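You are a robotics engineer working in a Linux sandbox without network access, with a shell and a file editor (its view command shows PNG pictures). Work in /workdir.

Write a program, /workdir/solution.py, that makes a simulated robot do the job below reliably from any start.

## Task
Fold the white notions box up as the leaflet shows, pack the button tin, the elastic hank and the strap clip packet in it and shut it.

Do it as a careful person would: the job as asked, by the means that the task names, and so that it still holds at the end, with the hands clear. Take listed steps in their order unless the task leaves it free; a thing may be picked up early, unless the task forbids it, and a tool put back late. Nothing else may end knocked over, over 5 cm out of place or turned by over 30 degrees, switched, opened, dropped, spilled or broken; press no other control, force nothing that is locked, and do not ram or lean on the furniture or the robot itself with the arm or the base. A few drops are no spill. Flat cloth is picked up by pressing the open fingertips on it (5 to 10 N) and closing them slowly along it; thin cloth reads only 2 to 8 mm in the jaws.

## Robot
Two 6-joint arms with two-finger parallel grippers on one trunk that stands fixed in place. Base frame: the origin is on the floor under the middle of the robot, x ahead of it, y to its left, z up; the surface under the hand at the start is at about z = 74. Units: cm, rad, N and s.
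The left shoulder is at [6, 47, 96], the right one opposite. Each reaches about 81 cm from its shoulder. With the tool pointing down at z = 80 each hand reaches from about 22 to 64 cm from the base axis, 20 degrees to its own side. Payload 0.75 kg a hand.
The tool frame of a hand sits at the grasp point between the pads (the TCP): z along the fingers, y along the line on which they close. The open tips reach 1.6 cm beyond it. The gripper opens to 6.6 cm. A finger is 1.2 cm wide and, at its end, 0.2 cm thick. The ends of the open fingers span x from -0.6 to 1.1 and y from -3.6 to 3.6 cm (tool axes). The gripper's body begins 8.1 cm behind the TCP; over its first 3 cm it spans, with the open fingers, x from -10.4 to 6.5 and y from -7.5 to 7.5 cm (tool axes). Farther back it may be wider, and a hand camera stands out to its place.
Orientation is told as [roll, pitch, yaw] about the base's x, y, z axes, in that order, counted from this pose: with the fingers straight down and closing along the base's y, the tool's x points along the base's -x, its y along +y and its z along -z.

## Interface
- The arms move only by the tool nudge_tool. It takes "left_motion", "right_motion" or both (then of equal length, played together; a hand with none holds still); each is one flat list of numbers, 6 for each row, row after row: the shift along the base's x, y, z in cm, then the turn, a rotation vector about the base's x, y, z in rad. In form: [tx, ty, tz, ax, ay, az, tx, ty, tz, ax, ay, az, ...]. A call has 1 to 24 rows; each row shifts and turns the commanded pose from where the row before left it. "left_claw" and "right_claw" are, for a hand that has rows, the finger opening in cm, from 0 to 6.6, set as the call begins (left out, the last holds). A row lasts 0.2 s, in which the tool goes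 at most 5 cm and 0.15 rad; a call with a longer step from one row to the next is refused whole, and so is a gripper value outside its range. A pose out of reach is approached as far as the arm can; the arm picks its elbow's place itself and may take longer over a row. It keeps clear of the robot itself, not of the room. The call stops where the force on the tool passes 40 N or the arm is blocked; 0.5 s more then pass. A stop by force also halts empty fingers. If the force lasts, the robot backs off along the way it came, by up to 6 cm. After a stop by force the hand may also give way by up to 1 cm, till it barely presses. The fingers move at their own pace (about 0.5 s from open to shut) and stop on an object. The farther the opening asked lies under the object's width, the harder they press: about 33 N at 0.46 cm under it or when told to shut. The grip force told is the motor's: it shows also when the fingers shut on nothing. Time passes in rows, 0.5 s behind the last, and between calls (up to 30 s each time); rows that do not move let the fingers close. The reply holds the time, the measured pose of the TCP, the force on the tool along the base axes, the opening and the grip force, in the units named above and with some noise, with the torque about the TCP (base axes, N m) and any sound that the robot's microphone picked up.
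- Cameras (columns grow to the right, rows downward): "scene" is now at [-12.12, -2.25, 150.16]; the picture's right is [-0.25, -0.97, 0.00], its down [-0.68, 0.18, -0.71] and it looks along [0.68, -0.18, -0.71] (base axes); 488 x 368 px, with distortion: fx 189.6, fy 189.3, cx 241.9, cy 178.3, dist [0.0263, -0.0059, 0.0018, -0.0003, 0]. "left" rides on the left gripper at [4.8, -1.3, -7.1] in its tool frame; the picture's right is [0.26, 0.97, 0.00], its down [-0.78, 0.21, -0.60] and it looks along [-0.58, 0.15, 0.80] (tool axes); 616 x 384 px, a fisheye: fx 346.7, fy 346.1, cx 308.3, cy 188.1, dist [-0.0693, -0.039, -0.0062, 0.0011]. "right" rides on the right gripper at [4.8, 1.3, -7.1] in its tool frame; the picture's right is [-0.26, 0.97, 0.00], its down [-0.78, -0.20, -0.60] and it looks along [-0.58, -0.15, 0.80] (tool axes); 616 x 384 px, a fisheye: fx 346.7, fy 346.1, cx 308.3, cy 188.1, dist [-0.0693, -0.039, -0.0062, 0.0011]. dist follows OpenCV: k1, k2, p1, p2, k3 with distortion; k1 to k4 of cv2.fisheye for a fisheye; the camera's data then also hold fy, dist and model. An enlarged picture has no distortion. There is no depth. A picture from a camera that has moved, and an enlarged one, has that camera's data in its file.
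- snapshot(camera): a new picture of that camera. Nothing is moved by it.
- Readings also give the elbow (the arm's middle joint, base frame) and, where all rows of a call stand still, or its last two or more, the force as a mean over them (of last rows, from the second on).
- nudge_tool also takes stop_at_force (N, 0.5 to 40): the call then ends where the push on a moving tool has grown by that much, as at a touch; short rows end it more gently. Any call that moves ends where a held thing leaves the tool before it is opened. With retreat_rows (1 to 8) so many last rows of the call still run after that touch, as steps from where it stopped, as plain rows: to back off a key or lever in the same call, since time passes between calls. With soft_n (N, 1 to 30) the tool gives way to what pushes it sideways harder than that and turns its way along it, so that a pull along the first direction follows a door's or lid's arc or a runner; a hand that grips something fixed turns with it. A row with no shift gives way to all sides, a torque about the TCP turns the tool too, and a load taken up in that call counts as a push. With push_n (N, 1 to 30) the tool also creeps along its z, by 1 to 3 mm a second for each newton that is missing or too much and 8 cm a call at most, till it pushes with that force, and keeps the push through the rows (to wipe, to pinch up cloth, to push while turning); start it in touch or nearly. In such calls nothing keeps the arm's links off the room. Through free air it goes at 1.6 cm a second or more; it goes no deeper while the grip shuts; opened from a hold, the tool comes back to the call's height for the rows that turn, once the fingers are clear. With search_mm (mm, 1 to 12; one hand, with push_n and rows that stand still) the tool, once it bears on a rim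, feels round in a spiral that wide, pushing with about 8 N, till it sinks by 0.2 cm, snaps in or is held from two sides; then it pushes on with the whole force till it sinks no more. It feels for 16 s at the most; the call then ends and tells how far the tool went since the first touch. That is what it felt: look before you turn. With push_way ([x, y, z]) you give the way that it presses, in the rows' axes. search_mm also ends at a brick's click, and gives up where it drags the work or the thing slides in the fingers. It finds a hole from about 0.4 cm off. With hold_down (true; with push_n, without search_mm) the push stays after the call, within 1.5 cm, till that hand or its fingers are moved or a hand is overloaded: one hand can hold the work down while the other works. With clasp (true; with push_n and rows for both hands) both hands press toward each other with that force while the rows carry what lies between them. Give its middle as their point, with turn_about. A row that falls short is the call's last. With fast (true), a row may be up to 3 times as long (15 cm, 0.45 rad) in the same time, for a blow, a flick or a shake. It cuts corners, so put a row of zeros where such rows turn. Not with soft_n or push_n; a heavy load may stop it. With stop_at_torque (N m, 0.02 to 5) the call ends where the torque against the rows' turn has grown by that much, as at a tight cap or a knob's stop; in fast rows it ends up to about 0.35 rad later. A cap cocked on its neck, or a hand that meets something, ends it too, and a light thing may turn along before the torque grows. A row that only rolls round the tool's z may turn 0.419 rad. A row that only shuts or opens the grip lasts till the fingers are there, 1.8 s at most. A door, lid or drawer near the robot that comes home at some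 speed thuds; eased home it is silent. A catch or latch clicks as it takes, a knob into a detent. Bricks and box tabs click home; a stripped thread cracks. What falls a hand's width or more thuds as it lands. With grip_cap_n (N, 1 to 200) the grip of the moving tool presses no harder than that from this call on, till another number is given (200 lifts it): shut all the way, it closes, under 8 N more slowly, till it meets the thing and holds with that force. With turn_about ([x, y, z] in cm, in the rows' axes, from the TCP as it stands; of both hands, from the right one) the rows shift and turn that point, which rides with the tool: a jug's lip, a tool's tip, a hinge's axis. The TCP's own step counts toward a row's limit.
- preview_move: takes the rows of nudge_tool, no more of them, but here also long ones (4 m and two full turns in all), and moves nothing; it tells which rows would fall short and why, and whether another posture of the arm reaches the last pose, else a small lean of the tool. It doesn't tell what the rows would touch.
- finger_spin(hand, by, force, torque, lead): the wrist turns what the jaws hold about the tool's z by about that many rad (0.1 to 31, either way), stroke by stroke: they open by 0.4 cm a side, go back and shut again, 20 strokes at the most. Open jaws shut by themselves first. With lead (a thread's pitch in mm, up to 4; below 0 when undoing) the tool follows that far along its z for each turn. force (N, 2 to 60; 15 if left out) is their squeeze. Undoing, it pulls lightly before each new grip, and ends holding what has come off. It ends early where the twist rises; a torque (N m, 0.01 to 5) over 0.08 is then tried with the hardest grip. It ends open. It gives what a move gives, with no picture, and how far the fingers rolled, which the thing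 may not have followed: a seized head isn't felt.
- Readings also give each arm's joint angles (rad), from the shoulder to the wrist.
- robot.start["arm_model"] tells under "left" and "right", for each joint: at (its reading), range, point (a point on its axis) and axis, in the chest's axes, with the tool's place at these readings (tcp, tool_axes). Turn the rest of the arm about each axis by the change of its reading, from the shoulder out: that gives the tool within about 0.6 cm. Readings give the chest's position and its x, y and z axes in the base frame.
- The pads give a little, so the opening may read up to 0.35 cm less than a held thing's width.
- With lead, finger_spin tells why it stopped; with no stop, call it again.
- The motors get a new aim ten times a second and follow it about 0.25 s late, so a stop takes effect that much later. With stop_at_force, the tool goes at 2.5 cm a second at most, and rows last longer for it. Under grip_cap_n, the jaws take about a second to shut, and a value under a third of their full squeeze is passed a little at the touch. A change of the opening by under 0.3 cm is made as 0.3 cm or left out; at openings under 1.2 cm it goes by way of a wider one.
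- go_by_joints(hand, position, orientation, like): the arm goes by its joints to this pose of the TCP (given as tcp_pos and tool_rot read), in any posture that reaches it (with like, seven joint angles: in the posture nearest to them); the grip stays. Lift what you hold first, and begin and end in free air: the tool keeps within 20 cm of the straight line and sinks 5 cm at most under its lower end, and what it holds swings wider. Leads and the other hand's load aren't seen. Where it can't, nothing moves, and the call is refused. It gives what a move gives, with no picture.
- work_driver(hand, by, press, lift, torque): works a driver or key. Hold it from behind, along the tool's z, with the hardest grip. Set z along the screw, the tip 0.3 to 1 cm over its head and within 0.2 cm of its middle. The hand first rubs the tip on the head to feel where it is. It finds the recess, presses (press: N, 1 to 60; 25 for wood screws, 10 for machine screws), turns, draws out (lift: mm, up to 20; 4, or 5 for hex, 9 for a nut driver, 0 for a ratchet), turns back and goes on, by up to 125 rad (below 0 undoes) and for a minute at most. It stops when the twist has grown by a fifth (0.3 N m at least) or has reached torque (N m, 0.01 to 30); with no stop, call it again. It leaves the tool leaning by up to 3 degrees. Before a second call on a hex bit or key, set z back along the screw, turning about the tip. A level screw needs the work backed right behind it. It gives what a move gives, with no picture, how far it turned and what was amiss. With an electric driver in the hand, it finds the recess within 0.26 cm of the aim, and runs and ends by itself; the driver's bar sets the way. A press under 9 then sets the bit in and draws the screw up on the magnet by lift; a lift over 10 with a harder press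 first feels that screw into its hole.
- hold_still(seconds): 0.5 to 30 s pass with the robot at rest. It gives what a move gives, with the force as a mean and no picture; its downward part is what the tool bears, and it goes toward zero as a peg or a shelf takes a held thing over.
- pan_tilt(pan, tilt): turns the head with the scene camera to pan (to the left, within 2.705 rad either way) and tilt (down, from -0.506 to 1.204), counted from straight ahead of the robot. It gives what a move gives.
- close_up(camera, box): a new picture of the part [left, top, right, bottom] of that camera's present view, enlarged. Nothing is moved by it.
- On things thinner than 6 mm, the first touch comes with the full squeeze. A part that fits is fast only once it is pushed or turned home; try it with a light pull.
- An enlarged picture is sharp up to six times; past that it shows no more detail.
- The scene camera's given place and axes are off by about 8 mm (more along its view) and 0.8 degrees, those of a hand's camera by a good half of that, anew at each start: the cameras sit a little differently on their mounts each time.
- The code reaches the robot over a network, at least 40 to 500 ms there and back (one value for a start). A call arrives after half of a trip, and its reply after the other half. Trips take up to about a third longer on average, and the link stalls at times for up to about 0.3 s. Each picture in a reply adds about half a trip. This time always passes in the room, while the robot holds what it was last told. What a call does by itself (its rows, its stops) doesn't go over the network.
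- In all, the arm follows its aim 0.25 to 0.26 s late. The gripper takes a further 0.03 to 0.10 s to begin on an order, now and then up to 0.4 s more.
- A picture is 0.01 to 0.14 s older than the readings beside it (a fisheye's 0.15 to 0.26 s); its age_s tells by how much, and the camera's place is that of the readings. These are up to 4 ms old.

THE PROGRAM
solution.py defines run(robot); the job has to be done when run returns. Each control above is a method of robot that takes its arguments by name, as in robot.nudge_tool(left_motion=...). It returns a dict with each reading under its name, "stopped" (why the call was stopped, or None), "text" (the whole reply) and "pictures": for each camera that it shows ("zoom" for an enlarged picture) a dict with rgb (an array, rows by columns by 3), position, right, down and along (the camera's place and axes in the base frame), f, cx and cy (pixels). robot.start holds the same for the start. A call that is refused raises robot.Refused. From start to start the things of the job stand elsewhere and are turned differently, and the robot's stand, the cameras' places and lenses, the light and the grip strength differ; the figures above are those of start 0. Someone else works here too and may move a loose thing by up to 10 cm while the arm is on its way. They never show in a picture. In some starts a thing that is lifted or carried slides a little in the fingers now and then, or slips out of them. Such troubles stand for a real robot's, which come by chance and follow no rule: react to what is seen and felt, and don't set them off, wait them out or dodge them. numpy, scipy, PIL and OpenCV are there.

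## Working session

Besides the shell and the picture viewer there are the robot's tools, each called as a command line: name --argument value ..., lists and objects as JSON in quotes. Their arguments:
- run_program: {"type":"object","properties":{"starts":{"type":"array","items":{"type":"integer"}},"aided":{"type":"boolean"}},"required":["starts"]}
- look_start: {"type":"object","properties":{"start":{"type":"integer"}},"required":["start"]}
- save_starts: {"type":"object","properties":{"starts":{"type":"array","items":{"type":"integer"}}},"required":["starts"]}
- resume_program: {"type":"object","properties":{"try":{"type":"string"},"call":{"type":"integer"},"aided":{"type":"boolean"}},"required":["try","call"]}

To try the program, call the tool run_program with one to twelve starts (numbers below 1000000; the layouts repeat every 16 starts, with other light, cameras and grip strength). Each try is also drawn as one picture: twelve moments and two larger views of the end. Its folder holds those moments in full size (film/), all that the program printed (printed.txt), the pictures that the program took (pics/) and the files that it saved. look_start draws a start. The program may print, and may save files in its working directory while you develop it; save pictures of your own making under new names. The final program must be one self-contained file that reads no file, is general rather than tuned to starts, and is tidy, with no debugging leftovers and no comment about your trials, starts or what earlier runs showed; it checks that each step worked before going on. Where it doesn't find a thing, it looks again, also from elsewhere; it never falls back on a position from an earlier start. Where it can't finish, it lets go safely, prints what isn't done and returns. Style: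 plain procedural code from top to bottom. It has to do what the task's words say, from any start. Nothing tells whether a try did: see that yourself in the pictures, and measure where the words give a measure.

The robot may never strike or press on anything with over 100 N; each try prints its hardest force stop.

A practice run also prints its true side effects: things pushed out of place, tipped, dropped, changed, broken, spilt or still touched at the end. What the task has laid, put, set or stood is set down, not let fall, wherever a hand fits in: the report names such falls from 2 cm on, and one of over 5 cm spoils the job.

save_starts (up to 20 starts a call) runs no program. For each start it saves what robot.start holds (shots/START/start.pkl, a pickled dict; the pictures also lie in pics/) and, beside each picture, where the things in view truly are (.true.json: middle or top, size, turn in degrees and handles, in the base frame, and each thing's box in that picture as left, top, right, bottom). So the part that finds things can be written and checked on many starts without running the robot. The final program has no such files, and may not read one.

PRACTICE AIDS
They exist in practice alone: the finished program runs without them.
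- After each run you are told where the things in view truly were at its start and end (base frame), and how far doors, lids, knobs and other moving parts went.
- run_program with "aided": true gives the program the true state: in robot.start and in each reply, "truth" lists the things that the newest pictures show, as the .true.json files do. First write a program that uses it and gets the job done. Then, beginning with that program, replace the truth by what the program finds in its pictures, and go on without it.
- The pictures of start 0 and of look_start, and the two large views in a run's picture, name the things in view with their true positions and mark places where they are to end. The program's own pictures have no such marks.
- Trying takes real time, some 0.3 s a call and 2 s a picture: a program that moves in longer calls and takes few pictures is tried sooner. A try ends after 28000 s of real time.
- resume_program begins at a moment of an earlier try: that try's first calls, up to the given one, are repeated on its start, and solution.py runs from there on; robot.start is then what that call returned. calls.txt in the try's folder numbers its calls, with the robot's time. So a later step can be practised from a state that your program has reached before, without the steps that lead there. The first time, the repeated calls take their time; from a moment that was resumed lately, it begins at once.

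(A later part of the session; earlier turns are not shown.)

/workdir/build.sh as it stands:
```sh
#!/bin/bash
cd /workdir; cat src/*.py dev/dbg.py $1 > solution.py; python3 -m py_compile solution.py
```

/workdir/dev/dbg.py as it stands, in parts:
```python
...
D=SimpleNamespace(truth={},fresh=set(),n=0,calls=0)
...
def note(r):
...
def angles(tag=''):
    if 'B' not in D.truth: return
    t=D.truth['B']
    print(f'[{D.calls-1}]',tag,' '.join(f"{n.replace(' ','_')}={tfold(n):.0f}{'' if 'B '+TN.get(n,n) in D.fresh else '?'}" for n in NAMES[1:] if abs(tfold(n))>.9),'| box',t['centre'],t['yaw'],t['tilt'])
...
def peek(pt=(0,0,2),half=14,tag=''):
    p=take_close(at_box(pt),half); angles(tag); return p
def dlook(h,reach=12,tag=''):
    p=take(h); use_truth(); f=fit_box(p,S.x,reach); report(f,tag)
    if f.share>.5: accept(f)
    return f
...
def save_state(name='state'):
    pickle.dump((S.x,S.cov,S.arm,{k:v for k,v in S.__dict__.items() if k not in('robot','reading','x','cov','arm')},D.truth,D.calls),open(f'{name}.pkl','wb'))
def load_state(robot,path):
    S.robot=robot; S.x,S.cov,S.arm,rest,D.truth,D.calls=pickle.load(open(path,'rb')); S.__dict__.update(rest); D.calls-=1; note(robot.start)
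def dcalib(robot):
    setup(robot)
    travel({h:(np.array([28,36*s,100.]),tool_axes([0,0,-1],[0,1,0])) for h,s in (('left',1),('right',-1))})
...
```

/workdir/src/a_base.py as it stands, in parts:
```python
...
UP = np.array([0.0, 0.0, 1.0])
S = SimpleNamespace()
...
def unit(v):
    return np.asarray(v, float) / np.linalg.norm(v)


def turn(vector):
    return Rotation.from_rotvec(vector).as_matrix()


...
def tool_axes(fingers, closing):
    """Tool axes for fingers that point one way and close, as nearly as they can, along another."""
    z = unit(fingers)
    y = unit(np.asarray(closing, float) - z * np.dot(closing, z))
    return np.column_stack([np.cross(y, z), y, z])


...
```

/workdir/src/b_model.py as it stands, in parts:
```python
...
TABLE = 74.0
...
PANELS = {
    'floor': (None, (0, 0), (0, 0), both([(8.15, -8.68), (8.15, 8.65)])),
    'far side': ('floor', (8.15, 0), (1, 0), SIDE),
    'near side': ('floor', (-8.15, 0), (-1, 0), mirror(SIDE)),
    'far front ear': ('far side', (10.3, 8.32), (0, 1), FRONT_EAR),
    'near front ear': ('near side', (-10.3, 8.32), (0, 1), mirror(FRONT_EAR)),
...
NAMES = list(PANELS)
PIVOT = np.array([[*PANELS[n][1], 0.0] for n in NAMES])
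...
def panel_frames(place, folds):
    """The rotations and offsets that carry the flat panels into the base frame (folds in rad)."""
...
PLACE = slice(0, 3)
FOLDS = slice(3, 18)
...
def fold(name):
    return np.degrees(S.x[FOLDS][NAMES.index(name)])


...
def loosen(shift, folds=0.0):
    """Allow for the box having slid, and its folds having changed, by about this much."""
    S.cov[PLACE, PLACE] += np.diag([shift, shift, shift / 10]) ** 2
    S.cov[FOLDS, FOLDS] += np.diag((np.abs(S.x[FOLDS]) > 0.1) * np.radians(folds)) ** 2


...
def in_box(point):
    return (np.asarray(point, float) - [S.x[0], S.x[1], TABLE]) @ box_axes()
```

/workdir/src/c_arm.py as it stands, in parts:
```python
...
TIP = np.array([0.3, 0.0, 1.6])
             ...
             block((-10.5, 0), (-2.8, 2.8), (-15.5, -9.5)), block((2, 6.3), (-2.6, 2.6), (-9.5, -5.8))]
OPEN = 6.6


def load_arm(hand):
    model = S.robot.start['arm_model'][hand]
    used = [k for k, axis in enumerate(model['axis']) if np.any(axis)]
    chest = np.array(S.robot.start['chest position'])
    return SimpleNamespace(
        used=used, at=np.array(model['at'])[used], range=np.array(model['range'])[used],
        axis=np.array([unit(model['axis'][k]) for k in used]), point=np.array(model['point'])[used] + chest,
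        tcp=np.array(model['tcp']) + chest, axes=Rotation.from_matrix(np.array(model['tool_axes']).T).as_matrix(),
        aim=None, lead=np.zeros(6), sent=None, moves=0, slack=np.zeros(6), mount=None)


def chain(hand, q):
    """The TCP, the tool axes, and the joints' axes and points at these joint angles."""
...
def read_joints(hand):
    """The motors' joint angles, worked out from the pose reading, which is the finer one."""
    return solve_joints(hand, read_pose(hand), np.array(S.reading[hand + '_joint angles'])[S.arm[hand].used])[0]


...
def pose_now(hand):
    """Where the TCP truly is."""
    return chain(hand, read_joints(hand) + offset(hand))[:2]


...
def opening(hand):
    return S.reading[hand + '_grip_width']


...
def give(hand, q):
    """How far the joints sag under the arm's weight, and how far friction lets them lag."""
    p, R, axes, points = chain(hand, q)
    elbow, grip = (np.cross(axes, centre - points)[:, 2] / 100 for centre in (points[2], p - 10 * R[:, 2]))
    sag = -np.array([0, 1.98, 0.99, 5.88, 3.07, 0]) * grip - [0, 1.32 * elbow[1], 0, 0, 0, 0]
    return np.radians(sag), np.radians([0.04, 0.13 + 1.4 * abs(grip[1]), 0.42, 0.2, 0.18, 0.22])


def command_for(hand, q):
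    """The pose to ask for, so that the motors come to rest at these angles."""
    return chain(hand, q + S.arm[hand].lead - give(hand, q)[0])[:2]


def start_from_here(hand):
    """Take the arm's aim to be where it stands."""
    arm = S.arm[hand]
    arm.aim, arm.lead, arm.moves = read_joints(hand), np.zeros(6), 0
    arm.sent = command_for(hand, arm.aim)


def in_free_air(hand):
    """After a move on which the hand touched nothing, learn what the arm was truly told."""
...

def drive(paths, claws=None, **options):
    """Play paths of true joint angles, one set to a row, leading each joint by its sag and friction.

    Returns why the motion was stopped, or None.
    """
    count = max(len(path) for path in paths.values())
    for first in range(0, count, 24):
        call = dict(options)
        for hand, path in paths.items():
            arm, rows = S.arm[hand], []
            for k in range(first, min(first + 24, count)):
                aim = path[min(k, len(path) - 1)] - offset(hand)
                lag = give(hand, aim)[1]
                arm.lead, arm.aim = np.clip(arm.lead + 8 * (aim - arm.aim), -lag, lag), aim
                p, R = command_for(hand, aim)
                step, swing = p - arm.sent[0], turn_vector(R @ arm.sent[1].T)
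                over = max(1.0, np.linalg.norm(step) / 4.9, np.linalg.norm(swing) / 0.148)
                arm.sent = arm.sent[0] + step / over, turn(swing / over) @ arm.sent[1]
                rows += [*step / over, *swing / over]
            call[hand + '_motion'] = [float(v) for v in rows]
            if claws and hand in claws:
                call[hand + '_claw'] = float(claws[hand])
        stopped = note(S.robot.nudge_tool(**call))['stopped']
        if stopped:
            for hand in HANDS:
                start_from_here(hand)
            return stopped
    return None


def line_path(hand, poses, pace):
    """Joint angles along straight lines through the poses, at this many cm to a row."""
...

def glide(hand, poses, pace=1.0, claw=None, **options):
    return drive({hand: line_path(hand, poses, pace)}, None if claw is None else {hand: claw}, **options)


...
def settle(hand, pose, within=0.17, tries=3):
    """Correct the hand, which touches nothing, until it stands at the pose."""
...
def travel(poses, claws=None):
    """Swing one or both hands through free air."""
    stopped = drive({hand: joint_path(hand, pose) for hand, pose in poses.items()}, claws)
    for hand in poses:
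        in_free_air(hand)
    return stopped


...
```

View /workdir/tmp/m.png

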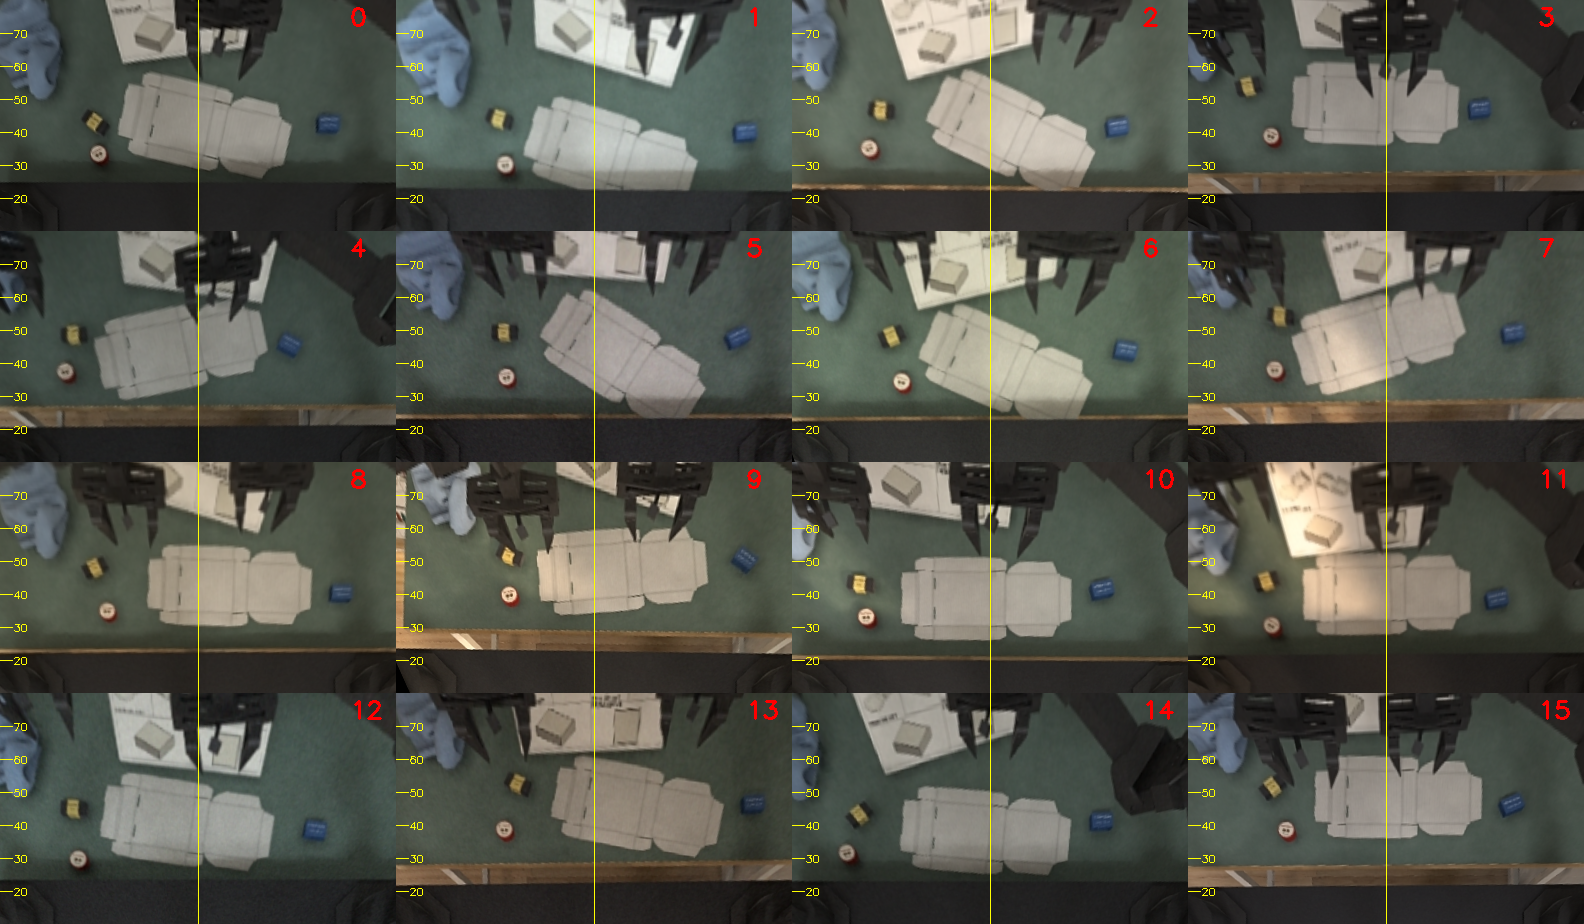

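```bash
cd /workdir; python3 - <<'E'
s=open('src/c_arm.py').read()
s=s.replace("""OPEN = 6.6
""","""OPEN = 6.6
STIFFNESS = np.array([84.0, 275.0, 290.0, 47.0, 90.0, 10.0])
""")
s=s.replace("""aim=None, lead=np.zeros(6), sent=None,""","""aim=None, lead=None, push=None, bend=None, sent=None,""")
s=s.replace('''def command_for(hand, q):
    """The pose to ask for, so that the motors come to rest at these angles."""
    return chain(hand, q + S.arm[hand].lead - give(hand, q)[0])[:2]
''','''def bend_for(hand, q, force):
    """How far the joints have to be told beyond their angles for the fingertips to push with this force."""
    p, R, axes, points = chain(hand, q)
    return np.cross(axes, (p + R @ TIP - points) / 100) @ force / STIFFNESS


def command_for(hand, q):
    """The pose to ask for, so that the motors come to rest at these angles."""
    arm = S.arm[hand]
    return chain(hand, q + arm.bend + arm.lead - give(hand, q)[0])[:2]
''')
s=s.replace("""    arm.aim, arm.lead, arm.moves = read_joints(hand), np.zeros(6), 0
""","""    arm.aim, arm.moves = read_joints(hand), 0
    arm.lead, arm.push, arm.bend = np.zeros(6), np.zeros(3), np.zeros(6)
""")
s=s.replace('''def drive(paths, claws=None, **options):
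    """Play paths of true joint angles, one set to a row, leading each joint by its sag and friction.

    Returns why the motion was stopped, or None.
    """''','''def drive(paths, claws=None, presses=None, **options):
    """Play paths of true joint angles, one set to a row, leading each joint by its sag, friction and load.

    A hand's downward press changes to the one given within three rows. Returns why the motion was stopped, or None.
    """''')
s=s.replace("""                lag = give(hand, aim)[1]
                arm.lead, arm.aim = np.clip(arm.lead + 8 * (aim - arm.aim), -lag, lag), aim
""","""                if presses and hand in presses:
                    arm.push = arm.push + (-presses[hand] * UP - arm.push) / max(1, min(3, count) - k)
                lag, bend = give(hand, aim)[1], bend_for(hand, aim, arm.push)
                arm.lead = np.clip(arm.lead + 8 * (aim + bend - arm.aim - arm.bend), -lag, lag)
                arm.aim, arm.bend = aim, bend
""")
s=s.replace('''def glide(hand, poses, pace=1.0, claw=None, **options):
    return drive({hand: line_path(hand, poses, pace)}, None if claw is None else {hand: claw}, **options)
''','''def glide(hand, poses, pace=1.0, claw=None, press=None, **options):
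    claws, presses = (None if value is None else {hand: value} for value in (claw, press))
    return drive({hand: line_path(hand, poses, pace)}, claws, presses, **options)
''')
open('src/c_arm.py','w').write(s)
s=open('dev/dbg.py').read()
s=s.replace("S.__dict__.update(rest); D.calls-=1; note(robot.start)","""S.__dict__.update(rest); D.calls-=1; note(robot.start)
    for a in S.arm.values():
        if not hasattr(a,'push'): a.push,a.bend=np.zeros(3),np.zeros(6)""")
open('dev/dbg.py','w').write(s)
E
cat > dev/e11.py <<'E'
def crease_pose(name,along,inward,height,roll,width,side,pitch=0):
    """Pose with the inner fingertip this far inside a crease"""
    k=NAMES.index(name); Rs,ts=panel_frames(S.x[PLACE],S.x[FOLDS]); par=NAMES.index(PANELS[name][0])
    out=Rs[par]@np.r_[PANELS[name][2],0.]; out=unit(out*[1,1,0]); t=np.cross(out,UP)
    c=Rs[par]@PIVOT[k]+ts[par]; c[2]=TABLE
    R0=tool_axes(-UP,-out*side); R0=R0@turn([0,np.radians(pitch),0])
    R=turn(t*np.radians(roll))@R0
    return c+along*t-inward*out+(height+.5*abs(np.sin(np.radians(pitch))))*UP-R@[.3,side*(width/2+.1),1.6],R
def shf(h,tag,side):
    w=opening(h); p,R=pose_now(h)
    print(f'[{D.calls-1}]',tag,'in',in_box(p+R@[.3,side*w/2,1.6]),'out',in_box(p+R@[.3,-side*w/2,1.6]),'w',w,'grip',S.reading[h+'_grasp_force'],'F',np.array(S.reading[h+'_force']).round(0),np.array(S.reading[h+'_moment']))
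def stroke(h,name,L,along,side,pitch,pk,squeeze=18,press=14,top=40,goal=200):
    P=lambda a,z,roll,w: crease_pose(name,along,a,z,roll,w,side,pitch)
    def B(th): return np.array([L*np.cos(th)+.15*np.sin(th),.15+L*np.sin(th)-.15*np.cos(th)-.3])
    th0=np.radians(fold(name)); a=min(3,6.2-B(th0)[0]); r0=-2.5
    glide(h,[P(a,1.5,r0,6.6)],1.5,6.6); in_free_air(h); settle(h,P(a,1.5,r0,6.6))
    glide(h,[P(a,.3,r0,6.6)],.6); glide(h,[P(a,.3,r0,6.6)]*3,press=press); shf(h,'down',side)
    v=B(th0)+[a,0]; hB=np.linalg.norm(v)*np.sin(np.arctan2(v[1],v[0])-np.radians(r0))
    poses=[]
    for th in th0+np.radians(np.arange(0,100,8)):
        v=B(th)+[a,0]; w=np.sqrt(v@v-hB**2); phi=np.degrees(np.arctan2(v[1],v[0])-np.arctan2(hB,w))
        if phi>top or np.degrees(th)>goal: break
        poses.append(P(a,.3,phi,w)); last=(phi,w,np.degrees(th))
    print('plan',a,last)
    glide(h,[poses[0]]*3,1,last[1]-.8,grip_cap_n=squeeze); shf(h,'closed',side)
    glide(h,poses[1:],3); shf(h,'rolled',side); pk()
    glide(h,[P(a,.5,last[0]-10,6.6),P(a,1.0,last[0]-20,6.6),P(a,1.5,r0,6.6)],3,6.6,press=0); shf(h,'back',side); pk()
def run(robot):
    load_state(robot,'/workdir/runs/015_start10/state.pkl')
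    h='left'; name='near side'; side=1; along=4; pitch=0
    pk=lambda: peek((-8,0,1),14)
    P=lambda a,z,roll,w: crease_pose(name,along,a,z,roll,w,side,pitch)
    travel({h:P(2,3,-2.5,6.6)},{h:6.6})
    loosen(1); dlook(h,40)
    for i in range(3):
        stroke(h,name,4.2,along,side,pitch,pk)
        loosen(1); dlook(h,40)
        if fold(name)>50: break
    a=6.0-4.2*np.cos(np.radians(fold(name)))
    glide(h,[P(2,.3,0,6.6)],.6)
    for w in (4,3,2,1,.3):
        glide(h,[P(min(2,w/2),.3,0,w)]*2,1,w if w>.5 else 0,press=6,grip_cap_n=200); shf(h,w,side); pk()
    for phi in (10,20,25,30):
        glide(h,[P(.25,.3,phi,0.3)],1,press=8); shf(h,phi,side); pk()
        glide(h,[P(1.2,.5,phi-20,2.5)],1,2.5,press=0); shf(h,'free',side); pk()
        glide(h,[P(.25,.3,phi-20,0.3)]*2,1,0)
E
./build.sh dev/e11.py
```

```text
(no output)
```

resume_program --try "015_start10" --call 18 --aided true

```text
start 10: the program ran to its end; ended at 93 s after 62 calls; force stops 0; side effects: notions box right side is still touched; picture: runs/024_start10/film.png
truly, at the start (base frame, cm): white notions box middle [40.4, 8.5, 74.1], turned 180.0 degrees; button tin middle [33.7, 36.0, 75.0], turned -88.0 degrees; white notions box inside top [40.4, 8.3, 74.3], turned 180.0 degrees; elastic hank middle [44.0, 38.2, 74.9], turned -96.0 degrees; strap clip packet middle [42.7, -33.1, 75.0], turned -77.0 degrees; white notions box inner wall middle [40.4, 24.2, 74.1], turned to 0.0 degrees (shut 90.0, open 0.0); white notions box wall top middle [40.4, 21.8, 74.1], turned to -0.0 degrees (shut 90.0, open 0.0); white notions box front wall middle [40.4, 19.3, 74.1], turned to -0.0 degrees (shut 90.0, open 0.0); white notions box right front ear middle [30.1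, 19.5, 74.1], turned to -0.0 degrees (shut 90.0, open 0.0); white notions box left front ear middle [50.7, 19.5, 74.1], turned to -0.0 degrees (shut 90.0, open 0.0); white notions box right back ear middle [30.1, -2.3, 74.1], turned to 0.0 degrees (shut 90.0, open 0.0); white notions box right side middle [30.1, 8.5, 74.1], turned to 0.0 degrees (shut 90.0, open 0.0); white notions box right lid wing middle [31.0, -12.9, 74.1], turned to 0.0 degrees (shut 90.0, open 0.0); white notions box back wall middle [40.4, -2.4, 74.1], turned to -0.0 degrees (shut 90.0, open 0.0); white notions box lid middle [40.4, -12.7, 74.1], turned to 0.0 degrees (shut 90.0, open 0.0); white notions box left side middle [50.7, 8.4, 74.1], turned to 0.0 degrees (shut 90.0, open 0.0)
truly, at the end (base frame, cm): white notions box middle [43.0, 7.0, 74.1], turned 179.0 degrees; button tin middle [33.7, 36.0, 75.0], turned -88.0 degrees; white notions box inside top [43.0, 6.8, 74.3], turned 179.0 degrees; elastic hank middle [44.0, 38.2, 74.9], turned -96.0 degrees; strap clip packet middle [42.7, -33.1, 75.0], turned -77.0 degrees; white notions box right side middle [35.2, 7.1, 76.3], turned to 99.0 degrees (shut 90.0, open 0.0); white notions box right front ear middle [35.4, 18.2, 76.3], turned to -0.0 degrees (shut 90.0, open 0.0); white notions box front wall middle [43.2, 17.8, 74.2], turned to 0.5 degrees (shut 90.0, open 0.0); white notions box wall top middle [43.2, 20.3, 74.2], turned to -0.1 degrees (shut 90.0, open 0.0); white notions box inner wall middle [43.3, 22.8, 74.2], turned to -0.0 degrees (shut 90.0, open 0.0); white notions box right back ear middle [35.1, -3.6, 76.3], turned to 0.0 degrees (shut 90.0, open 0.0); white notions box back wall middle [42.9, -3.8, 74.2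], turned to 0.0 degrees (shut 90.0, open 0.0); white notions box left side middle [53.3, 6.9, 74.2], turned to 0.3 degrees (shut 90.0, open 0.0); white notions box left front ear middle [53.5, 17.9, 74.2], turned to 0.5 degrees (shut 90.0, open 0.0); white notions box right lid wing middle [33.4, -14.3, 74.2], turned to 0.5 degrees (shut 90.0, open 0.0); white notions box lid middle [42.7, -14.1, 74.2], turned to -0.0 degrees (shut 90.0, open 0.0)
truly, parts that move: white notions box inner wall turns from 90 (shut) to 0 (open) degrees: 0 at the start, 0 to 0 on the way, -0 at the end; white notions box wall top turns from 90 (shut) to 0 (open) degrees: -0 at the start, -0.1 to -0 on the way, -0.1 at the end; white notions box front wall turns from 90 (shut) to 0 (open) degrees: -0 at the start, -0 to 0.6 on the way, 0.5 at the end; white notions box right front ear turns from 90 (shut) to 0 (open) degrees: -0 at the start, -0 to -0 on the way, -0 at the end; white notions box left front ear turns from 90 (shut) to 0 (open) degrees: -0 at the start, -0 to 0.5 on the way, 0.5 at the end; white notions box right back ear turns from 90 (shut) to 0 (open) degrees: 0 at the start, 0 to 0.1 on the way, 0 at the end; white notions box right side turns from 90 (shut) to 0 (open) degrees: 0 at the start, 0 to 118 on the way, 99 at the end; white notions box right lid wing turns from 90 (shut) to 0 (open) degrees: 0 at the start, 0 to 0.5 on the way, 0.5 at the end
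 [-6.  6. 16.] [-0.12 -0.51  0.04]
[45] rolled in [-6.64  4.    0.19] out [-8.98  3.99  2.02] w 2.97 grip 0.1 F [-14.   9.  16.] [ 0.16 -0.37  0.02]
[46]  near_side=96 | box [42.0, 7.7, 74.1] 179.0 0
[47] back in [-5.75  4.    1.58] out [-12.32   3.99   1.32] w 6.57 grip 0.0 F [ 7. -8. -5.] [0.06 0.18 0.05]
[48]  near_side=47 | box [43.0, 7.4, 74.1] 179.0 0
[49] fit  left share 0.90 n 146 sur 1.3 place [43.21  7.6 ] -1.2 near_side=46
[51] 4 in [-6.68  3.89  0.21] out [-10.6    3.91   0.21] w 3.92 grip 0.1 F [-6.  3. 10.] [-0.09 -0.42  0.04]
[52]  near_side=46 | box [43.2, 7.4, 74.1] 179.0 0
[53] 3 in [-6.97  3.91  0.21] out [-10.06   3.94   0.22] w 3.09 grip 2.0 F [-4.  2.  9.] [-0.09 -0.28  0.  ]
[54]  near_side=54 | box [43.3, 7.3, 74.1] 179.0 0
[55] 2 in [-7.36  3.98  0.23] out [-9.44  4.    0.23] w 2.08 grip 2.9 F [-2.  1.  9.] [ 0.07 -0.13 -0.01]
[56]  near_side=62 | box [43.4, 7.4, 74.1] 179.0 0
[57] 1 in [-7.66  4.12  0.23] out [-8.74  4.13  0.23] w 1.08 grip 2.9 F [-4.  4.  8.] [-0.24 -0.35  0.05]
[58]  near_side=73 | box [43.2, 7.4, 74.1] 179.0 0
[59] 0.3 in [-7.88  4.14  0.21] out [-8.19  4.14  0.21] w 0.31 grip 11.8 F [ 3. -3.  8.] [ 0.2  -0.07 -0.07]
[60]  near_side=84 | box [43.0, 7.5, 74.1] 179.0 0
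[61] 10 in [-7.92  4.18  0.17] out [-8.2   4.19  0.22] w 0.29 grip 11.0 F [-7.  8. 10.] [ 0.16 -0.49 -0.12]
[62]  near_side=94 | box [43.0, 7.5, 74.1] 179.0 0
[63] free in [-7.    3.98  0.47] out [-9.45  3.97  0.04] w 2.49 grip 0.1 F [ 8. -9. -6.] [0.1  0.11 0.05]
[64]  near_side=48 | box [43.9, 7.3, 74.2] 178.0 0
[66] 20 in [-7.67  3.96  0.4 ] out [-7.86  3.96  0.47] w 0.2 grip 28.3 F [-4.  4.  9.] [ 0.04 -0.38  0.01]
[67]  near_side=108 | box [43.1, 7.3, 74.1] 179.0 0
[68] free in [-7.01  3.98  0.55] out [-9.51  3.98  0.56] w 2.5 grip 0.0 F [ 8. -8. -5.] [0.05 0.15 0.03]
[69]  near_side=55 | box [43.9, 7.2, 74.2] 178.0 0
[71] 25 in [-7.58  3.86  0.6 ] out [-7.75  3.86  0.68] w 0.19 grip 27.9 F [-4.  4. 13.] [ 0.34 -0.32 -0.11]
[72]  near_side=114 | box [43.1, 7.2, 74.1] 179.0 0
[73] free in [-7.    3.96  0.46] out [-9.48  3.96  0.68] w 2.49 grip 0.0 F [ 8. -9. -5.] [0.01 0.17 0.06]
[74]  near_side=58 | box [43.9, 7.2, 74.1] 178.0 0
[76] 30 in [-7.48  3.79  0.59] out [-7.65  3.79  0.68] w 0.19 grip 28.1 F [-3.  3. 12.] [ 0.28 -0.4  -0.11]
[77]  near_side=118 | box [43.2, 7.1, 74.1] 179.0 0
[78] free in [-6.96  3.99  0.53] out [-9.41  3.98  0.97] w 2.49 grip 0.1 F [ 9. -8. -5.] [ 0.03  0.17 -0.03]
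[79]  near_side=61 | box [44.0, 7.0, 74.2] 178.0 0
```

```bash
cd /workdir; cat $(ls -d runs/*|tail -1)/printed.txt | cut -c1-220
```

```text
[20] fit  left share 1.00 n 218 sur 1.4 place [40.45  8.21] -0.7 
[24] down in [-6.23  4.15  0.35] out [-12.79   4.1    0.05] w 6.57 grip 0.1 F [-0.  1. 23.] [0.05 0.53 0.01]
plan 1.9999626481104302 (np.float64(36.28872673067145), np.float64(5.5274520966370275), np.float64(56.014317459429314))
[25] closed in [-6.59  4.08  0.34] out [-12.39   4.09   0.07] w 5.81 grip 16.2 F [-9. 10. 22.] [-0.18 -0.78  0.04]
[26] rolled in [-6.91  4.04  0.31] out [-10.54   4.04   2.97] w 4.5 grip 0.1 F [-11.   8.  18.] [ 0.17 -0.43  0.06]
[27]  near_side=15 | box [40.3, 8.3, 74.1] -180.0 0
[28] back in [-6.28  3.99  1.32] out [-12.88   3.94   1.06] w 6.6 grip 0.2 F [ 7. -8. -5.] [0.08 0.11 0.01]
[29]  near_side=15 | box [40.7, 8.1, 74.2] 180.0 0
[30] fit  left share 0.99 n 173 sur 0.8 place [40.93  8.33] -0.3 near_side=15
[34] down in [-6.1   4.01  0.19] out [-12.67   3.99  -0.12] w 6.58 grip 0.0 F [ 2. -3. 19.] [ 0.14  0.75 -0.06]
plan 2.105764034985964 (np.float64(39.94264291501861), np.float64(4.8700876643533135), np.float64(79.08941906961704))
[35] closed in [-6.67  3.95  0.18] out [-12.33   3.99  -0.07] w 5.67 grip 15.3 F [-8. 10. 20.] [-0.08 -0.68 -0.02]
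[36] rolled in [-7.1   3.85  0.22] out [-10.27   3.89   2.89] w 4.14 grip 3.1 F [-12.   8.  14.] [ 0.17 -0.25  0.  ]
[37]  near_side=64 | box [41.1, 7.9, 74.1] 180.0 0
[38] back in [-6.12  4.03  1.56] out [-12.65   4.01   1.3 ] w 6.54 grip 0.0 F [ 7. -8. -6.] [0.11 0.15 0.02]
[39]  near_side=29 | box [41.9, 7.8, 74.1] 180.0 0
[40] fit  left share 0.91 n 156 sur 1.2 place [42.08  7.98] -0.6 near_side=29
[43] down in [-5.72  4.01  0.22] out [-12.24   4.05  -0.09] w 6.53 grip 0.0 F [ 1. -2. 16.] [-0.02  0.18 -0.16]
plan 2.4653713303876277 (np.float64(38.06030053019702), np.float64(3.870878816928399), np.float64(101.3437193049084))
[44] closed in [-6.48  4.06  0.18] out [-11.14   4.08  -0.04] w 4.67 grip 6.4 F [-6.  6. 16.] [-0.12 -0.51  0.04]
[45] rolled in [-6.64  4.    0.19] out [-8.98  3.99  2.02] w 2.97 grip 0.1 F [-14.   9.  16.] [ 0.16 -0.37  0.02]
[46]  near_side=96 | box [42.0, 7.7, 74.1] 179.0 0
[47] back in [-5.75  4.    1.58] out [-12.32   3.99   1.32] w 6.57 grip 0.0 F [ 7. -8. -5.] [0.06 0.18 0.05]
[48]  near_side=47 | box [43.0, 7.4, 74.1] 179.0 0
[49] fit  left share 0.90 n 146 sur 1.3 place [43.21  7.6 ] -1.2 near_side=46
[51] 4 in [-6.68  3.89  0.21] out [-10.6    3.91   0.21] w 3.92 grip 0.1 F [-6.  3. 10.] [-0.09 -0.42  0.04]
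[52]  near_side=46 | box [43.2, 7.4, 74.1] 179.0 0
[53] 3 in [-6.97  3.91  0.21] out [-10.06   3.94   0.22] w 3.09 grip 2.0 F [-4.  2.  9.] [-0.09 -0.28  0.  ]
[54]  near_side=54 | box [43.3, 7.3, 74.1] 179.0 0
[55] 2 in [-7.36  3.98  0.23] out [-9.44  4.    0.23] w 2.08 grip 2.9 F [-2.  1.  9.] [ 0.07 -0.13 -0.01]
[56]  near_side=62 | box [43.4, 7.4, 74.1] 179.0 0
[57] 1 in [-7.66  4.12  0.23] out [-8.74  4.13  0.23] w 1.08 grip 2.9 F [-4.  4.  8.] [-0.24 -0.35  0.05]
[58]  near_side=73 | box [43.2, 7.4, 74.1] 179.0 0
[59] 0.3 in [-7.88  4.14  0.21] out [-8.19  4.14  0.21] w 0.31 grip 11.8 F [ 3. -3.  8.] [ 0.2  -0.07 -0.07]
[60]  near_side=84 | box [43.0, 7.5, 74.1] 179.0 0
[61] 10 in [-7.92  4.18  0.17] out [-8.2   4.19  0.22] w 0.29 grip 11.0 F [-7.  8. 10.] [ 0.16 -0.49 -0.12]
[62]  near_side=94 | box [43.0, 7.5, 74.1] 179.0 0
[63] free in [-7.    3.98  0.47] out [-9.45  3.97  0.04] w 2.49 grip 0.1 F [ 8. -9. -6.] [0.1  0.11 0.05]
[64]  near_side=48 | box [43.9, 7.3, 74.2] 178.0 0
[66] 20 in [-7.67  3.96  0.4 ] out [-7.86  3.96  0.47] w 0.2 grip 28.3 F [-4.  4.  9.] [ 0.04 -0.38  0.01]
[67]  near_side=108 | box [43.1, 7.3, 74.1] 179.0 0
[68] free in [-7.01  3.98  0.55] out [-9.51  3.98  0.56] w 2.5 grip 0.0 F [ 8. -8. -5.] [0.05 0.15 0.03]
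[69]  near_side=55 | box [43.9, 7.2, 74.2] 178.0 0
[71] 25 in [-7.58  3.86  0.6 ] out [-7.75  3.86  0.68] w 0.19 grip 27.9 F [-4.  4. 13.] [ 0.34 -0.32 -0.11]
[72]  near_side=114 | box [43.1, 7.2, 74.1] 179.0 0
[73] free in [-7.    3.96  0.46] out [-9.48  3.96  0.68] w 2.49 grip 0.0 F [ 8. -9. -5.] [0.01 0.17 0.06]
[74]  near_side=58 | box [43.9, 7.2, 74.1] 178.0 0
[76] 30 in [-7.48  3.79  0.59] out [-7.65  3.79  0.68] w 0.19 grip 28.1 F [-3.  3. 12.] [ 0.28 -0.4  -0.11]
[77]  near_side=118 | box [43.2, 7.1, 74.1] 179.0 0
[78] free in [-6.96  3.99  0.53] out [-9.41  3.98  0.97] w 2.49 grip 0.1 F [ 9. -8. -5.] [ 0.03  0.17 -0.03]
[79]  near_side=61 | box [44.0, 7.0, 74.2] 178.0 0
```

```bash
cd /workdir; python3 - <<'E'
s=open('dev/e11.py').read()
head=s[:s.index('def run')]
open('dev/pinch.py','w').write(head)
open('dev/e12.py','w').write(head+'''
def run(robot):
    load_state(robot,'/workdir/runs/015_start10/state.pkl')
    h='left'; name='near side'; side=1; along=4; pitch=0
    pk=lambda: peek((-8,0,1),14)
    P=lambda a,z,roll,w: crease_pose(name,along,a,z,roll,w,side,pitch)
    travel({h:P(2,3,-2.5,6.6)},{h:6.6})
    loosen(1); dlook(h,40)
    for i in range(3):
        stroke(h,name,4.2,along,side,pitch,lambda:0)
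        loosen(1); dlook(h,40); angles()
        if fold(name)>40: break
    save_state('state'); print('saved at',D.calls-1)
    pitch=0
    glide(h,[P(2,.3,0,6.6)],.6)
    glide(h,[P(2,.3,0,4),P(.3,.3,0,.3)],1,0,press=6,grip_cap_n=200); shf(h,'shut',side); pk()
    for hold in (0,30):
        glide(h,[P(.25,.3,15,0.3)],1,press=8); shf(h,15,side); pk()
        if hold: note(robot.hold_still(seconds=hold)); note(robot.hold_still(seconds=hold))
        glide(h,[P(2,.5,0,6.6)],1,6.6,press=0); shf(h,'free',side); pk()
        note(robot.hold_still(seconds=10)); pk()
        loosen(1); dlook(h,40)
        glide(h,[P(2,.3,0,4),P(.3,.3,0,.3)],1,0,press=6,grip_cap_n=200); shf(h,'shut',side); pk()
    for phi in (30,38,44):
        glide(h,[P(.25,.3,phi,0.3)],1,press=8); shf(h,phi,side); pk()
    glide(h,[P(2,.5,0,6.6)],1,6.6,press=0); shf(h,'free',side); pk()
''')
E
./build.sh dev/e12.py
```

```text
(no output)
```

resume_program --try "015_start10" --call 18 --aided true

```text
start 10: the program crashed; ended at 160 s after 51 calls; force stops 0; side effects: notions box right side is still touched; picture: runs/025_start10/film.png
truly, at the start (base frame, cm): white notions box middle [40.4, 8.5, 74.1], turned 180.0 degrees; button tin middle [33.7, 36.0, 75.0], turned -88.0 degrees; white notions box inside top [40.4, 8.3, 74.3], turned 180.0 degrees; elastic hank middle [44.0, 38.2, 74.9], turned -96.0 degrees; strap clip packet middle [42.7, -33.1, 75.0], turned -77.0 degrees; white notions box inner wall middle [40.4, 24.2, 74.1], turned to 0.0 degrees (shut 90.0, open 0.0); white notions box wall top middle [40.4, 21.8, 74.1], turned to -0.0 degrees (shut 90.0, open 0.0); white notions box front wall middle [40.4, 19.3, 74.1], turned to -0.0 degrees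 (shut 90.0, open 0.0); white notions box right front ear middle [30.1, 19.5, 74.1], turned to -0.0 degrees (shut 90.0, open 0.0); white notions box left front ear middle [50.7, 19.5, 74.1], turned to -0.0 degrees (shut 90.0, open 0.0); white notions box right back ear middle [30.1, -2.3, 74.1], turned to 0.0 degrees (shut 90.0, open 0.0); white notions box right side middle [30.1, 8.5, 74.1], turned to 0.0 degrees (shut 90.0, open 0.0); white notions box right lid wing middle [31.0, -12.9, 74.1], turned to 0.0 degrees (shut 90.0, open 0.0); white notions box back wall middle [40.4, -2.4, 74.1], turned to -0.0 degrees (shut 90.0, open 0.0); white notions box lid middle [40.4, -12.7, 74.1], turned to 0.0 degrees (shut 90.0, open 0.0); white notions box left side middle [50.7, 8.4, 74.1], turned to 0.0 degrees (shut 90.0, open 0.0)
truly, at the end (base frame, cm): white notions box middle [43.3, 5.5, 74.1], turned 176.0 degrees; button tin middle [33.7, 36.0, 75.0], turned -88.0 degrees; white notions box inside top [43.3, 5.4, 74.3], turned 176.0 degrees; elastic hank middle [44.0, 38.2, 74.9], turned -96.0 degrees; strap clip packet middle [42.7, -33.1, 75.0], turned -77.0 degrees; white notions box right side middle [36.2, 6.0, 76.0], turned to 118.8 degrees (shut 90.0, open 0.0); white notions box right front ear middle [37.0, 17.0, 76.0], turned to 0.0 degrees (shut 90.0, open 0.0); white notions box front wall middle [44.1, 16.3, 74.2], turned to 0.1 degrees (shut 90.0, open 0.0); white notions box wall top middle [44.3, 18.8, 74.2], turned to -0.0 degrees (shut 90.0, open 0.0); white notions box inner wall middle [44.4, 21.2, 74.2], turned to -0.0 degrees (shut 90.0, open 0.0); white notions box right back ear middle [35.4, -4.7, 76.0], turned to 0.0 degrees (shut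 90.0, open 0.0); white notions box back wall middle [42.5, -5.3, 74.2], turned to 0.0 degrees (shut 90.0, open 0.0); white notions box left side middle [53.6, 4.8, 74.2], turned to 0.3 degrees (shut 90.0, open 0.0); white notions box left front ear middle [54.4, 15.8, 74.2], turned to 0.2 degrees (shut 90.0, open 0.0); white notions box right lid wing middle [32.5, -15.2, 74.2], turned to 0.2 degrees (shut 90.0, open 0.0); white notions box lid middle [41.8, -15.6, 74.2], turned to -0.1 degrees (shut 90.0, open 0.0)
truly, parts that move: white notions box inner wall turns from 90 (shut) to 0 (open) degrees: 0 at the start, 0 to 0 on the way, -0 at the end; white notions box wall top turns from 90 (shut) to 0 (open) degrees: -0 at the start, -0 to -0 on the way, -0 at the end; white notions box front wall turns from 90 (shut) to 0 (open) degrees: -0 at the start, -0 to 0.9 on the way, 0.1 at the end; white notions box right front ear turns from 90 (shut) to 0 (open) degrees: -0 at the start, -0 to 0.1 on the way, 0 at the end; white notions box left front ear turns from 90 (shut) to 0 (open) degrees: -0 at the start, -0 to 0.3 on the way, 0.2 at the end; white notions box right back ear turns from 90 (shut) to 0 (open) degrees: 0 at the start, 0 to 0 on the way, 0 at the end; white notions box right side turns from 90 (shut) to 0 (open) degrees: 0 at the start, 0 to 118.8 on the way, 118.8 at the end; white notions box right lid wing turns from 90 (shut) to 0 (open) degrees: 0 at the start, 0 to 0.2 on the way, 0.2 at the end
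] w 6.6 grip 0.1 F [ 7. -7. -6.] [0.06 0.12 0.03]
[44] fit  left share 0.86 n 139 sur 1.7 place [43.17  7.7 ] -2.3 near_side=41
[44]  near_side=42 | box [43.0, 7.5, 74.1] 178.0 0
saved at 44
[46] shut in [-8.36  3.7   0.73] out [-8.55  3.7   0.73] w 0.19 grip 28.6 F [-10.   8.  16.] [-0.27 -0.38  0.01]
[47]  near_side=89 | box [42.6, 7.2, 74.1] 178.0 0
[48] 15 in [-8.17  3.72  0.65] out [-8.36  3.72  0.7 ] w 0.19 grip 27.7 F [-8.  6. 14.] [ 0.23 -0.33 -0.06]
[49]  near_side=104 | box [42.6, 7.2, 74.1] 178.0 0
[50] free in [-6.2   4.06  0.49] out [-12.8    4.07   0.52] w 6.6 grip 0.0 F [ 8. -7. -5.] [0.1  0.2  0.01]
[51]  near_side=52 | box [44.3, 7.0, 74.1] 176.0 0
[53]  near_side=52 | box [44.3, 7.0, 74.1] 176.0 0
[54] fit  left share 0.27 n 39 sur 0.7 place [42.81  7.28] -4.4 near_side=52
[55] shut in [-8.25  3.75  0.87] out [-8.44  3.76  0.87] w 0.19 grip 28.4 F [-10.  10.  18.] [-0.23 -0.31  0.04]
[56]  near_side=89 | box [42.7, 7.0, 74.1] 178.0 0
[57] 15 in [-8.04  3.78  0.79] out [-8.23  3.78  0.84] w 0.19 grip 27.7 F [-6.  6. 17.] [ 0.29 -0.4  -0.07]
[58]  near_side=104 | box [42.7, 7.0, 74.1] 178.0 0
[61] free in [-6.32  3.94  0.52] out [-12.86   3.92   0.56] w 6.54 grip 0.0 F [ 7. -8. -4.] [0.06 0.13 0.04]
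[62]  near_side=61 | box [44.0, 6.7, 74.1] 177.0 0
[64]  near_side=61 | box [44.0, 6.7, 74.1] 177.0 0
[65] fit  left share 0.94 n 75 sur 1.0 place [44.22  6.83] -3.8 near_side=61
[66] shut in [-8.46  3.44  0.94] out [-8.65  3.44  0.94] w 0.19 grip 27.5 F [-12.   8.  19.] [-0.17 -0.32 -0.05]
[67]  near_side=90 | box [43.3, 5.5, 74.1] 176.0 0
[68] 30 in [-8.07  3.52  0.74] out [-8.23  3.52  0.83] w 0.19 grip 27.9 F [-7.  3. 13.] [ 0.32 -0.36 -0.12]
[69]  near_side=119 | box [43.3, 5.5, 74.1] 176.0 0
Traceback (most recent call last):
  File "solution.py", line 812, in run
    glide(h,[P(.25,.3,phi,0.3)],1,press=8); shf(h,phi,side); pk()
    ~~~~~^^^^^^^^^^^^^^^^^^^^^^^^^^^^^^^^^
  File "solution.py", line 400, in glide
    return drive({hand: line_path(hand, poses, pace)}, claws, presses, **options)
                        ~~~~~~~~~^^^^^^^^^^^^^^^^^^^
  File "solution.py", line 392, in line_path
    raise Trouble(f'the {hand} hand does not reach {np.round(p_next, 1)}')
<run_path>.Trouble: the left hand does not reach [37.4 11.  75.7]
```

```bash
cd /workdir; cat dev/pinch.py > dev/e13.py; cat >> dev/e13.py <<'E'
def run(robot):
    load_state(robot,'/workdir/runs/025_start10/state.pkl')
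    h='left'; name='near side'; side=1; along=5; pitch=0
    pk=lambda: peek((-8,0,1),14)
    P=lambda a,z,roll,w: crease_pose(name,along,a,z,roll,w,side,pitch)
    pitch=-22
    print(P(2,1,0,6.6)[1])
    def shut():
        glide(h,[P(2,1,0,6.6)],1,6.6); loosen(1.5); dlook(h,40)
        glide(h,[P(2,.3,0,6.6)],1)
        for w in (4,3,2,1,.3):
            glide(h,[P(min(2,w/2),.3,0,w)]*2,1,w if w>.5 else 0,press=6,grip_cap_n=200)
        shf(h,'shut',side)
    def free():
        glide(h,[P(.25,.3,0,0.3)],1); glide(h,[P(2,.5,0,6.6)],1,6.6,press=0); shf(h,'free',side); pk()
    shut()
    for phi in (30,38,44,48):
        glide(h,[P(.25,.3,phi,0.3)],1,press=8); shf(h,phi,side); pk()
    free()
    for hold in (1,2,4,8):
        shut(); glide(h,[P(.25,.3,44,0.3)],1,press=8); pk()
        for i in range(hold): note(robot.hold_still(seconds=15))
        print('held',hold*15,S.reading['time_s']); free()
E
./build.sh dev/e13.py
```

```text
(no output)
```

resume_program --try "025_start10" --call 44 --aided true

```text
start 10: the program ran to its end; ended at 372 s after 86 calls; force stops 0; side effects: none; picture: runs/026_start10/film.png
truly, at the start (base frame, cm): white notions box middle [40.4, 8.5, 74.1], turned 180.0 degrees; button tin middle [33.7, 36.0, 75.0], turned -88.0 degrees; white notions box inside top [40.4, 8.3, 74.3], turned 180.0 degrees; elastic hank middle [44.0, 38.2, 74.9], turned -96.0 degrees; strap clip packet middle [42.7, -33.1, 75.0], turned -77.0 degrees; white notions box inner wall middle [40.4, 24.2, 74.1], turned to 0.0 degrees (shut 90.0, open 0.0); white notions box wall top middle [40.4, 21.8, 74.1], turned to -0.0 degrees (shut 90.0, open 0.0); white notions box front wall middle [40.4, 19.3, 74.1], turned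 to -0.0 degrees (shut 90.0, open 0.0); white notions box right front ear middle [30.1, 19.5, 74.1], turned to -0.0 degrees (shut 90.0, open 0.0); white notions box left front ear middle [50.7, 19.5, 74.1], turned to -0.0 degrees (shut 90.0, open 0.0); white notions box right back ear middle [30.1, -2.3, 74.1], turned to 0.0 degrees (shut 90.0, open 0.0); white notions box right side middle [30.1, 8.5, 74.1], turned to 0.0 degrees (shut 90.0, open 0.0); white notions box right lid wing middle [31.0, -12.9, 74.1], turned to 0.0 degrees (shut 90.0, open 0.0); white notions box back wall middle [40.4, -2.4, 74.1], turned to -0.0 degrees (shut 90.0, open 0.0); white notions box lid middle [40.4, -12.7, 74.1], turned to 0.0 degrees (shut 90.0, open 0.0); white notions box left side middle [50.7, 8.4, 74.1], turned to 0.0 degrees (shut 90.0, open 0.0)
truly, at the end (base frame, cm): white notions box middle [45.1, 6.4, 74.1], turned 175.0 degrees; button tin middle [33.7, 36.0, 75.0], turned -88.0 degrees; white notions box inside top [45.1, 6.2, 74.3], turned 175.0 degrees; elastic hank middle [44.0, 38.2, 74.9], turned -96.0 degrees; strap clip packet middle [42.7, -33.1, 75.0], turned -77.0 degrees; white notions box right front ear middle [37.4, 18.0, 76.2], turned to -0.3 degrees (shut 90.0, open 0.0); white notions box right side middle [36.5, 7.0, 76.3], turned to 77.0 degrees (shut 90.0, open 0.0); white notions box front wall middle [46.0, 17.1, 74.2], turned to 0.2 degrees (shut 90.0, open 0.0); white notions box wall top middle [46.2, 19.6, 74.2], turned to -0.1 degrees (shut 90.0, open 0.0); white notions box inner wall middle [46.4, 22.1, 74.2], turned to -0.0 degrees (shut 90.0, open 0.0); white notions box right back ear middle [35.6, -3.7, 76.2], turned to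 0.0 degrees (shut 90.0, open 0.0); white notions box back wall middle [44.2, -4.4, 74.1], turned to 0.0 degrees (shut 90.0, open 0.0); white notions box right lid wing middle [34.1, -14.2, 74.2], turned to 0.3 degrees (shut 90.0, open 0.0); white notions box left front ear middle [56.2, 16.5, 74.2], turned to 0.2 degrees (shut 90.0, open 0.0); white notions box left side middle [55.4, 5.5, 74.2], turned to 0.3 degrees (shut 90.0, open 0.0); white notions box lid middle [43.4, -14.7, 74.1], turned to -0.0 degrees (shut 90.0, open 0.0)
truly, parts that move: white notions box inner wall turns from 90 (shut) to 0 (open) degrees: 0 at the start, 0 to 0 on the way, -0 at the end; white notions box wall top turns from 90 (shut) to 0 (open) degrees: -0 at the start, -0.1 to -0 on the way, -0.1 at the end; white notions box front wall turns from 90 (shut) to 0 (open) degrees: -0 at the start, -0 to 0.9 on the way, 0.2 at the end; white notions box right front ear turns from 90 (shut) to 0 (open) degrees: -0 at the start, -0.4 to 0.1 on the way, -0.3 at the end; white notions box left front ear turns from 90 (shut) to 0 (open) degrees: -0 at the start, -0 to 0.4 on the way, 0.2 at the end; white notions box right back ear turns from 90 (shut) to 0 (open) degrees: 0 at the start, 0 to 0 on the way, 0 at the end; white notions box right side turns from 90 (shut) to 0 (open) degrees: 0 at the start, 0 to 132 on the way, 77 at the end; white notions box right lid wing turns from 90 (shut) to 0 (open) degrees: 0 at the start, 0 to 0.4 on the way, 0.3 at the end
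[ 0.32 -0.44  0.08]
[53] 30 in [-8.04  5.    0.23] out [-8.23  5.    0.34] w 0.22 grip 27.5 F [-8.  3. 11.] [ 0.27 -0.65  0.07]
[54]  near_side=115 | box [42.8, 7.6, 74.1] 179.0 0
[55] 38 in [-8.05  4.97  0.17] out [-8.23  4.97  0.31] w 0.23 grip 28.3 F [-8.  4. 11.] [ 0.24 -0.72  0.1 ]
[56]  near_side=122 | box [42.8, 7.6, 74.2] 179.0 0
[57] 44 in [-8.02  4.95  0.15] out [-8.18  4.95  0.31] w 0.22 grip 28.0 F [-8.  3. 10.] [ 0.33 -0.62  0.01]
[58]  near_side=128 | box [42.8, 7.6, 74.2] 179.0 0
[59] 48 in [-8.02  4.98  0.12] out [-8.17  4.98  0.28] w 0.22 grip 27.8 F [-7.  2.  9.] [ 0.3  -0.53 -0.14]
[60]  near_side=132 | box [42.8, 7.6, 74.2] 178.0 0
[62] free in [-6.22  5.22  0.45] out [-12.8    5.22   0.47] w 6.58 grip 0.0 F [ 8. -6. -5.] [ 0.06  0.12 -0.23]
[63]  near_side=71 | box [43.4, 7.5, 74.1] 177.0 0
[65] fit  left share 0.98 n 173 sur 1.3 place [43.71  7.68] -2.9 near_side=71
[71] shut in [-8.05  5.06  0.49] out [-8.24  5.06  0.49] w 0.19 grip 27.9 F [-2.  1. 16.] [ 0.27 -0.38  0.06]
[73]  near_side=128 | box [43.3, 7.4, 74.1] 178.0 0
held 15 107.8
[76] free in [-6.01  5.2   0.51] out [-12.58   5.18   0.53] w 6.57 grip 0.4 F [ 8. -6. -6.] [ 0.1   0.14 -0.18]
[77]  near_side=75 | box [43.9, 7.2, 74.2] 176.0 0
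[79] fit  left share 0.92 n 187 sur 1.4 place [44.36  7.33] -4.3 near_side=76
[85] shut in [-7.98  5.07  0.42] out [-8.17  5.07  0.42] w 0.19 grip 28.4 F [-0.  0. 13.] [-0.17 -0.2   0.14]
[87]  near_side=128 | box [44.0, 7.0, 74.1] 176.0 0
held 30 153.3
[91] free in [-6.17  5.18  0.48] out [-12.74   5.2    0.51] w 6.57 grip 0.0 F [ 8. -4. -5.] [ 0.01  0.13 -0.21]
[92]  near_side=75 | box [44.7, 6.7, 74.1] 175.0 0
[94] fit  left share 0.90 n 186 sur 1.6 place [45.21  6.89] -5.7 near_side=76
[100] shut in [-8.05  5.11  0.48] out [-8.24  5.11  0.48] w 0.19 grip 28.0 F [ 1. -1. 13.] [ 0.2  -0.02 -0.11]
[102]  near_side=128 | box [44.7, 6.7, 74.1] 175.0 0
held 60 229.8
[108] free in [-6.07  5.22  0.51] out [-12.67   5.21   0.51] w 6.6 grip 0.0 F [ 8. -6. -5.] [ 0.08  0.09 -0.18]
[109]  near_side=76 | box [44.9, 6.6, 74.2] 175.0 0
[111] fit  left share 0.97 n 173 sur 0.7 place [45.27  6.77] -5.4 near_side=76
[117] shut in [-8.06  5.09  0.45] out [-8.25  5.08  0.45] w 0.19 grip 27.9 F [-1.  0. 13.] [ 0.13 -0.36  0.07]
[119]  near_side=129 | box [44.8, 6.4, 74.1] 176.0 0
held 120 368.0
[129] free in [-6.13  5.22  0.46] out [-12.69   5.21   0.46] w 6.56 grip 0.2 F [ 9. -4. -6.] [ 0.08  0.16 -0.19]
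[130]  near_side=77 | box [45.1, 6.4, 74.1] 175.0 0
```

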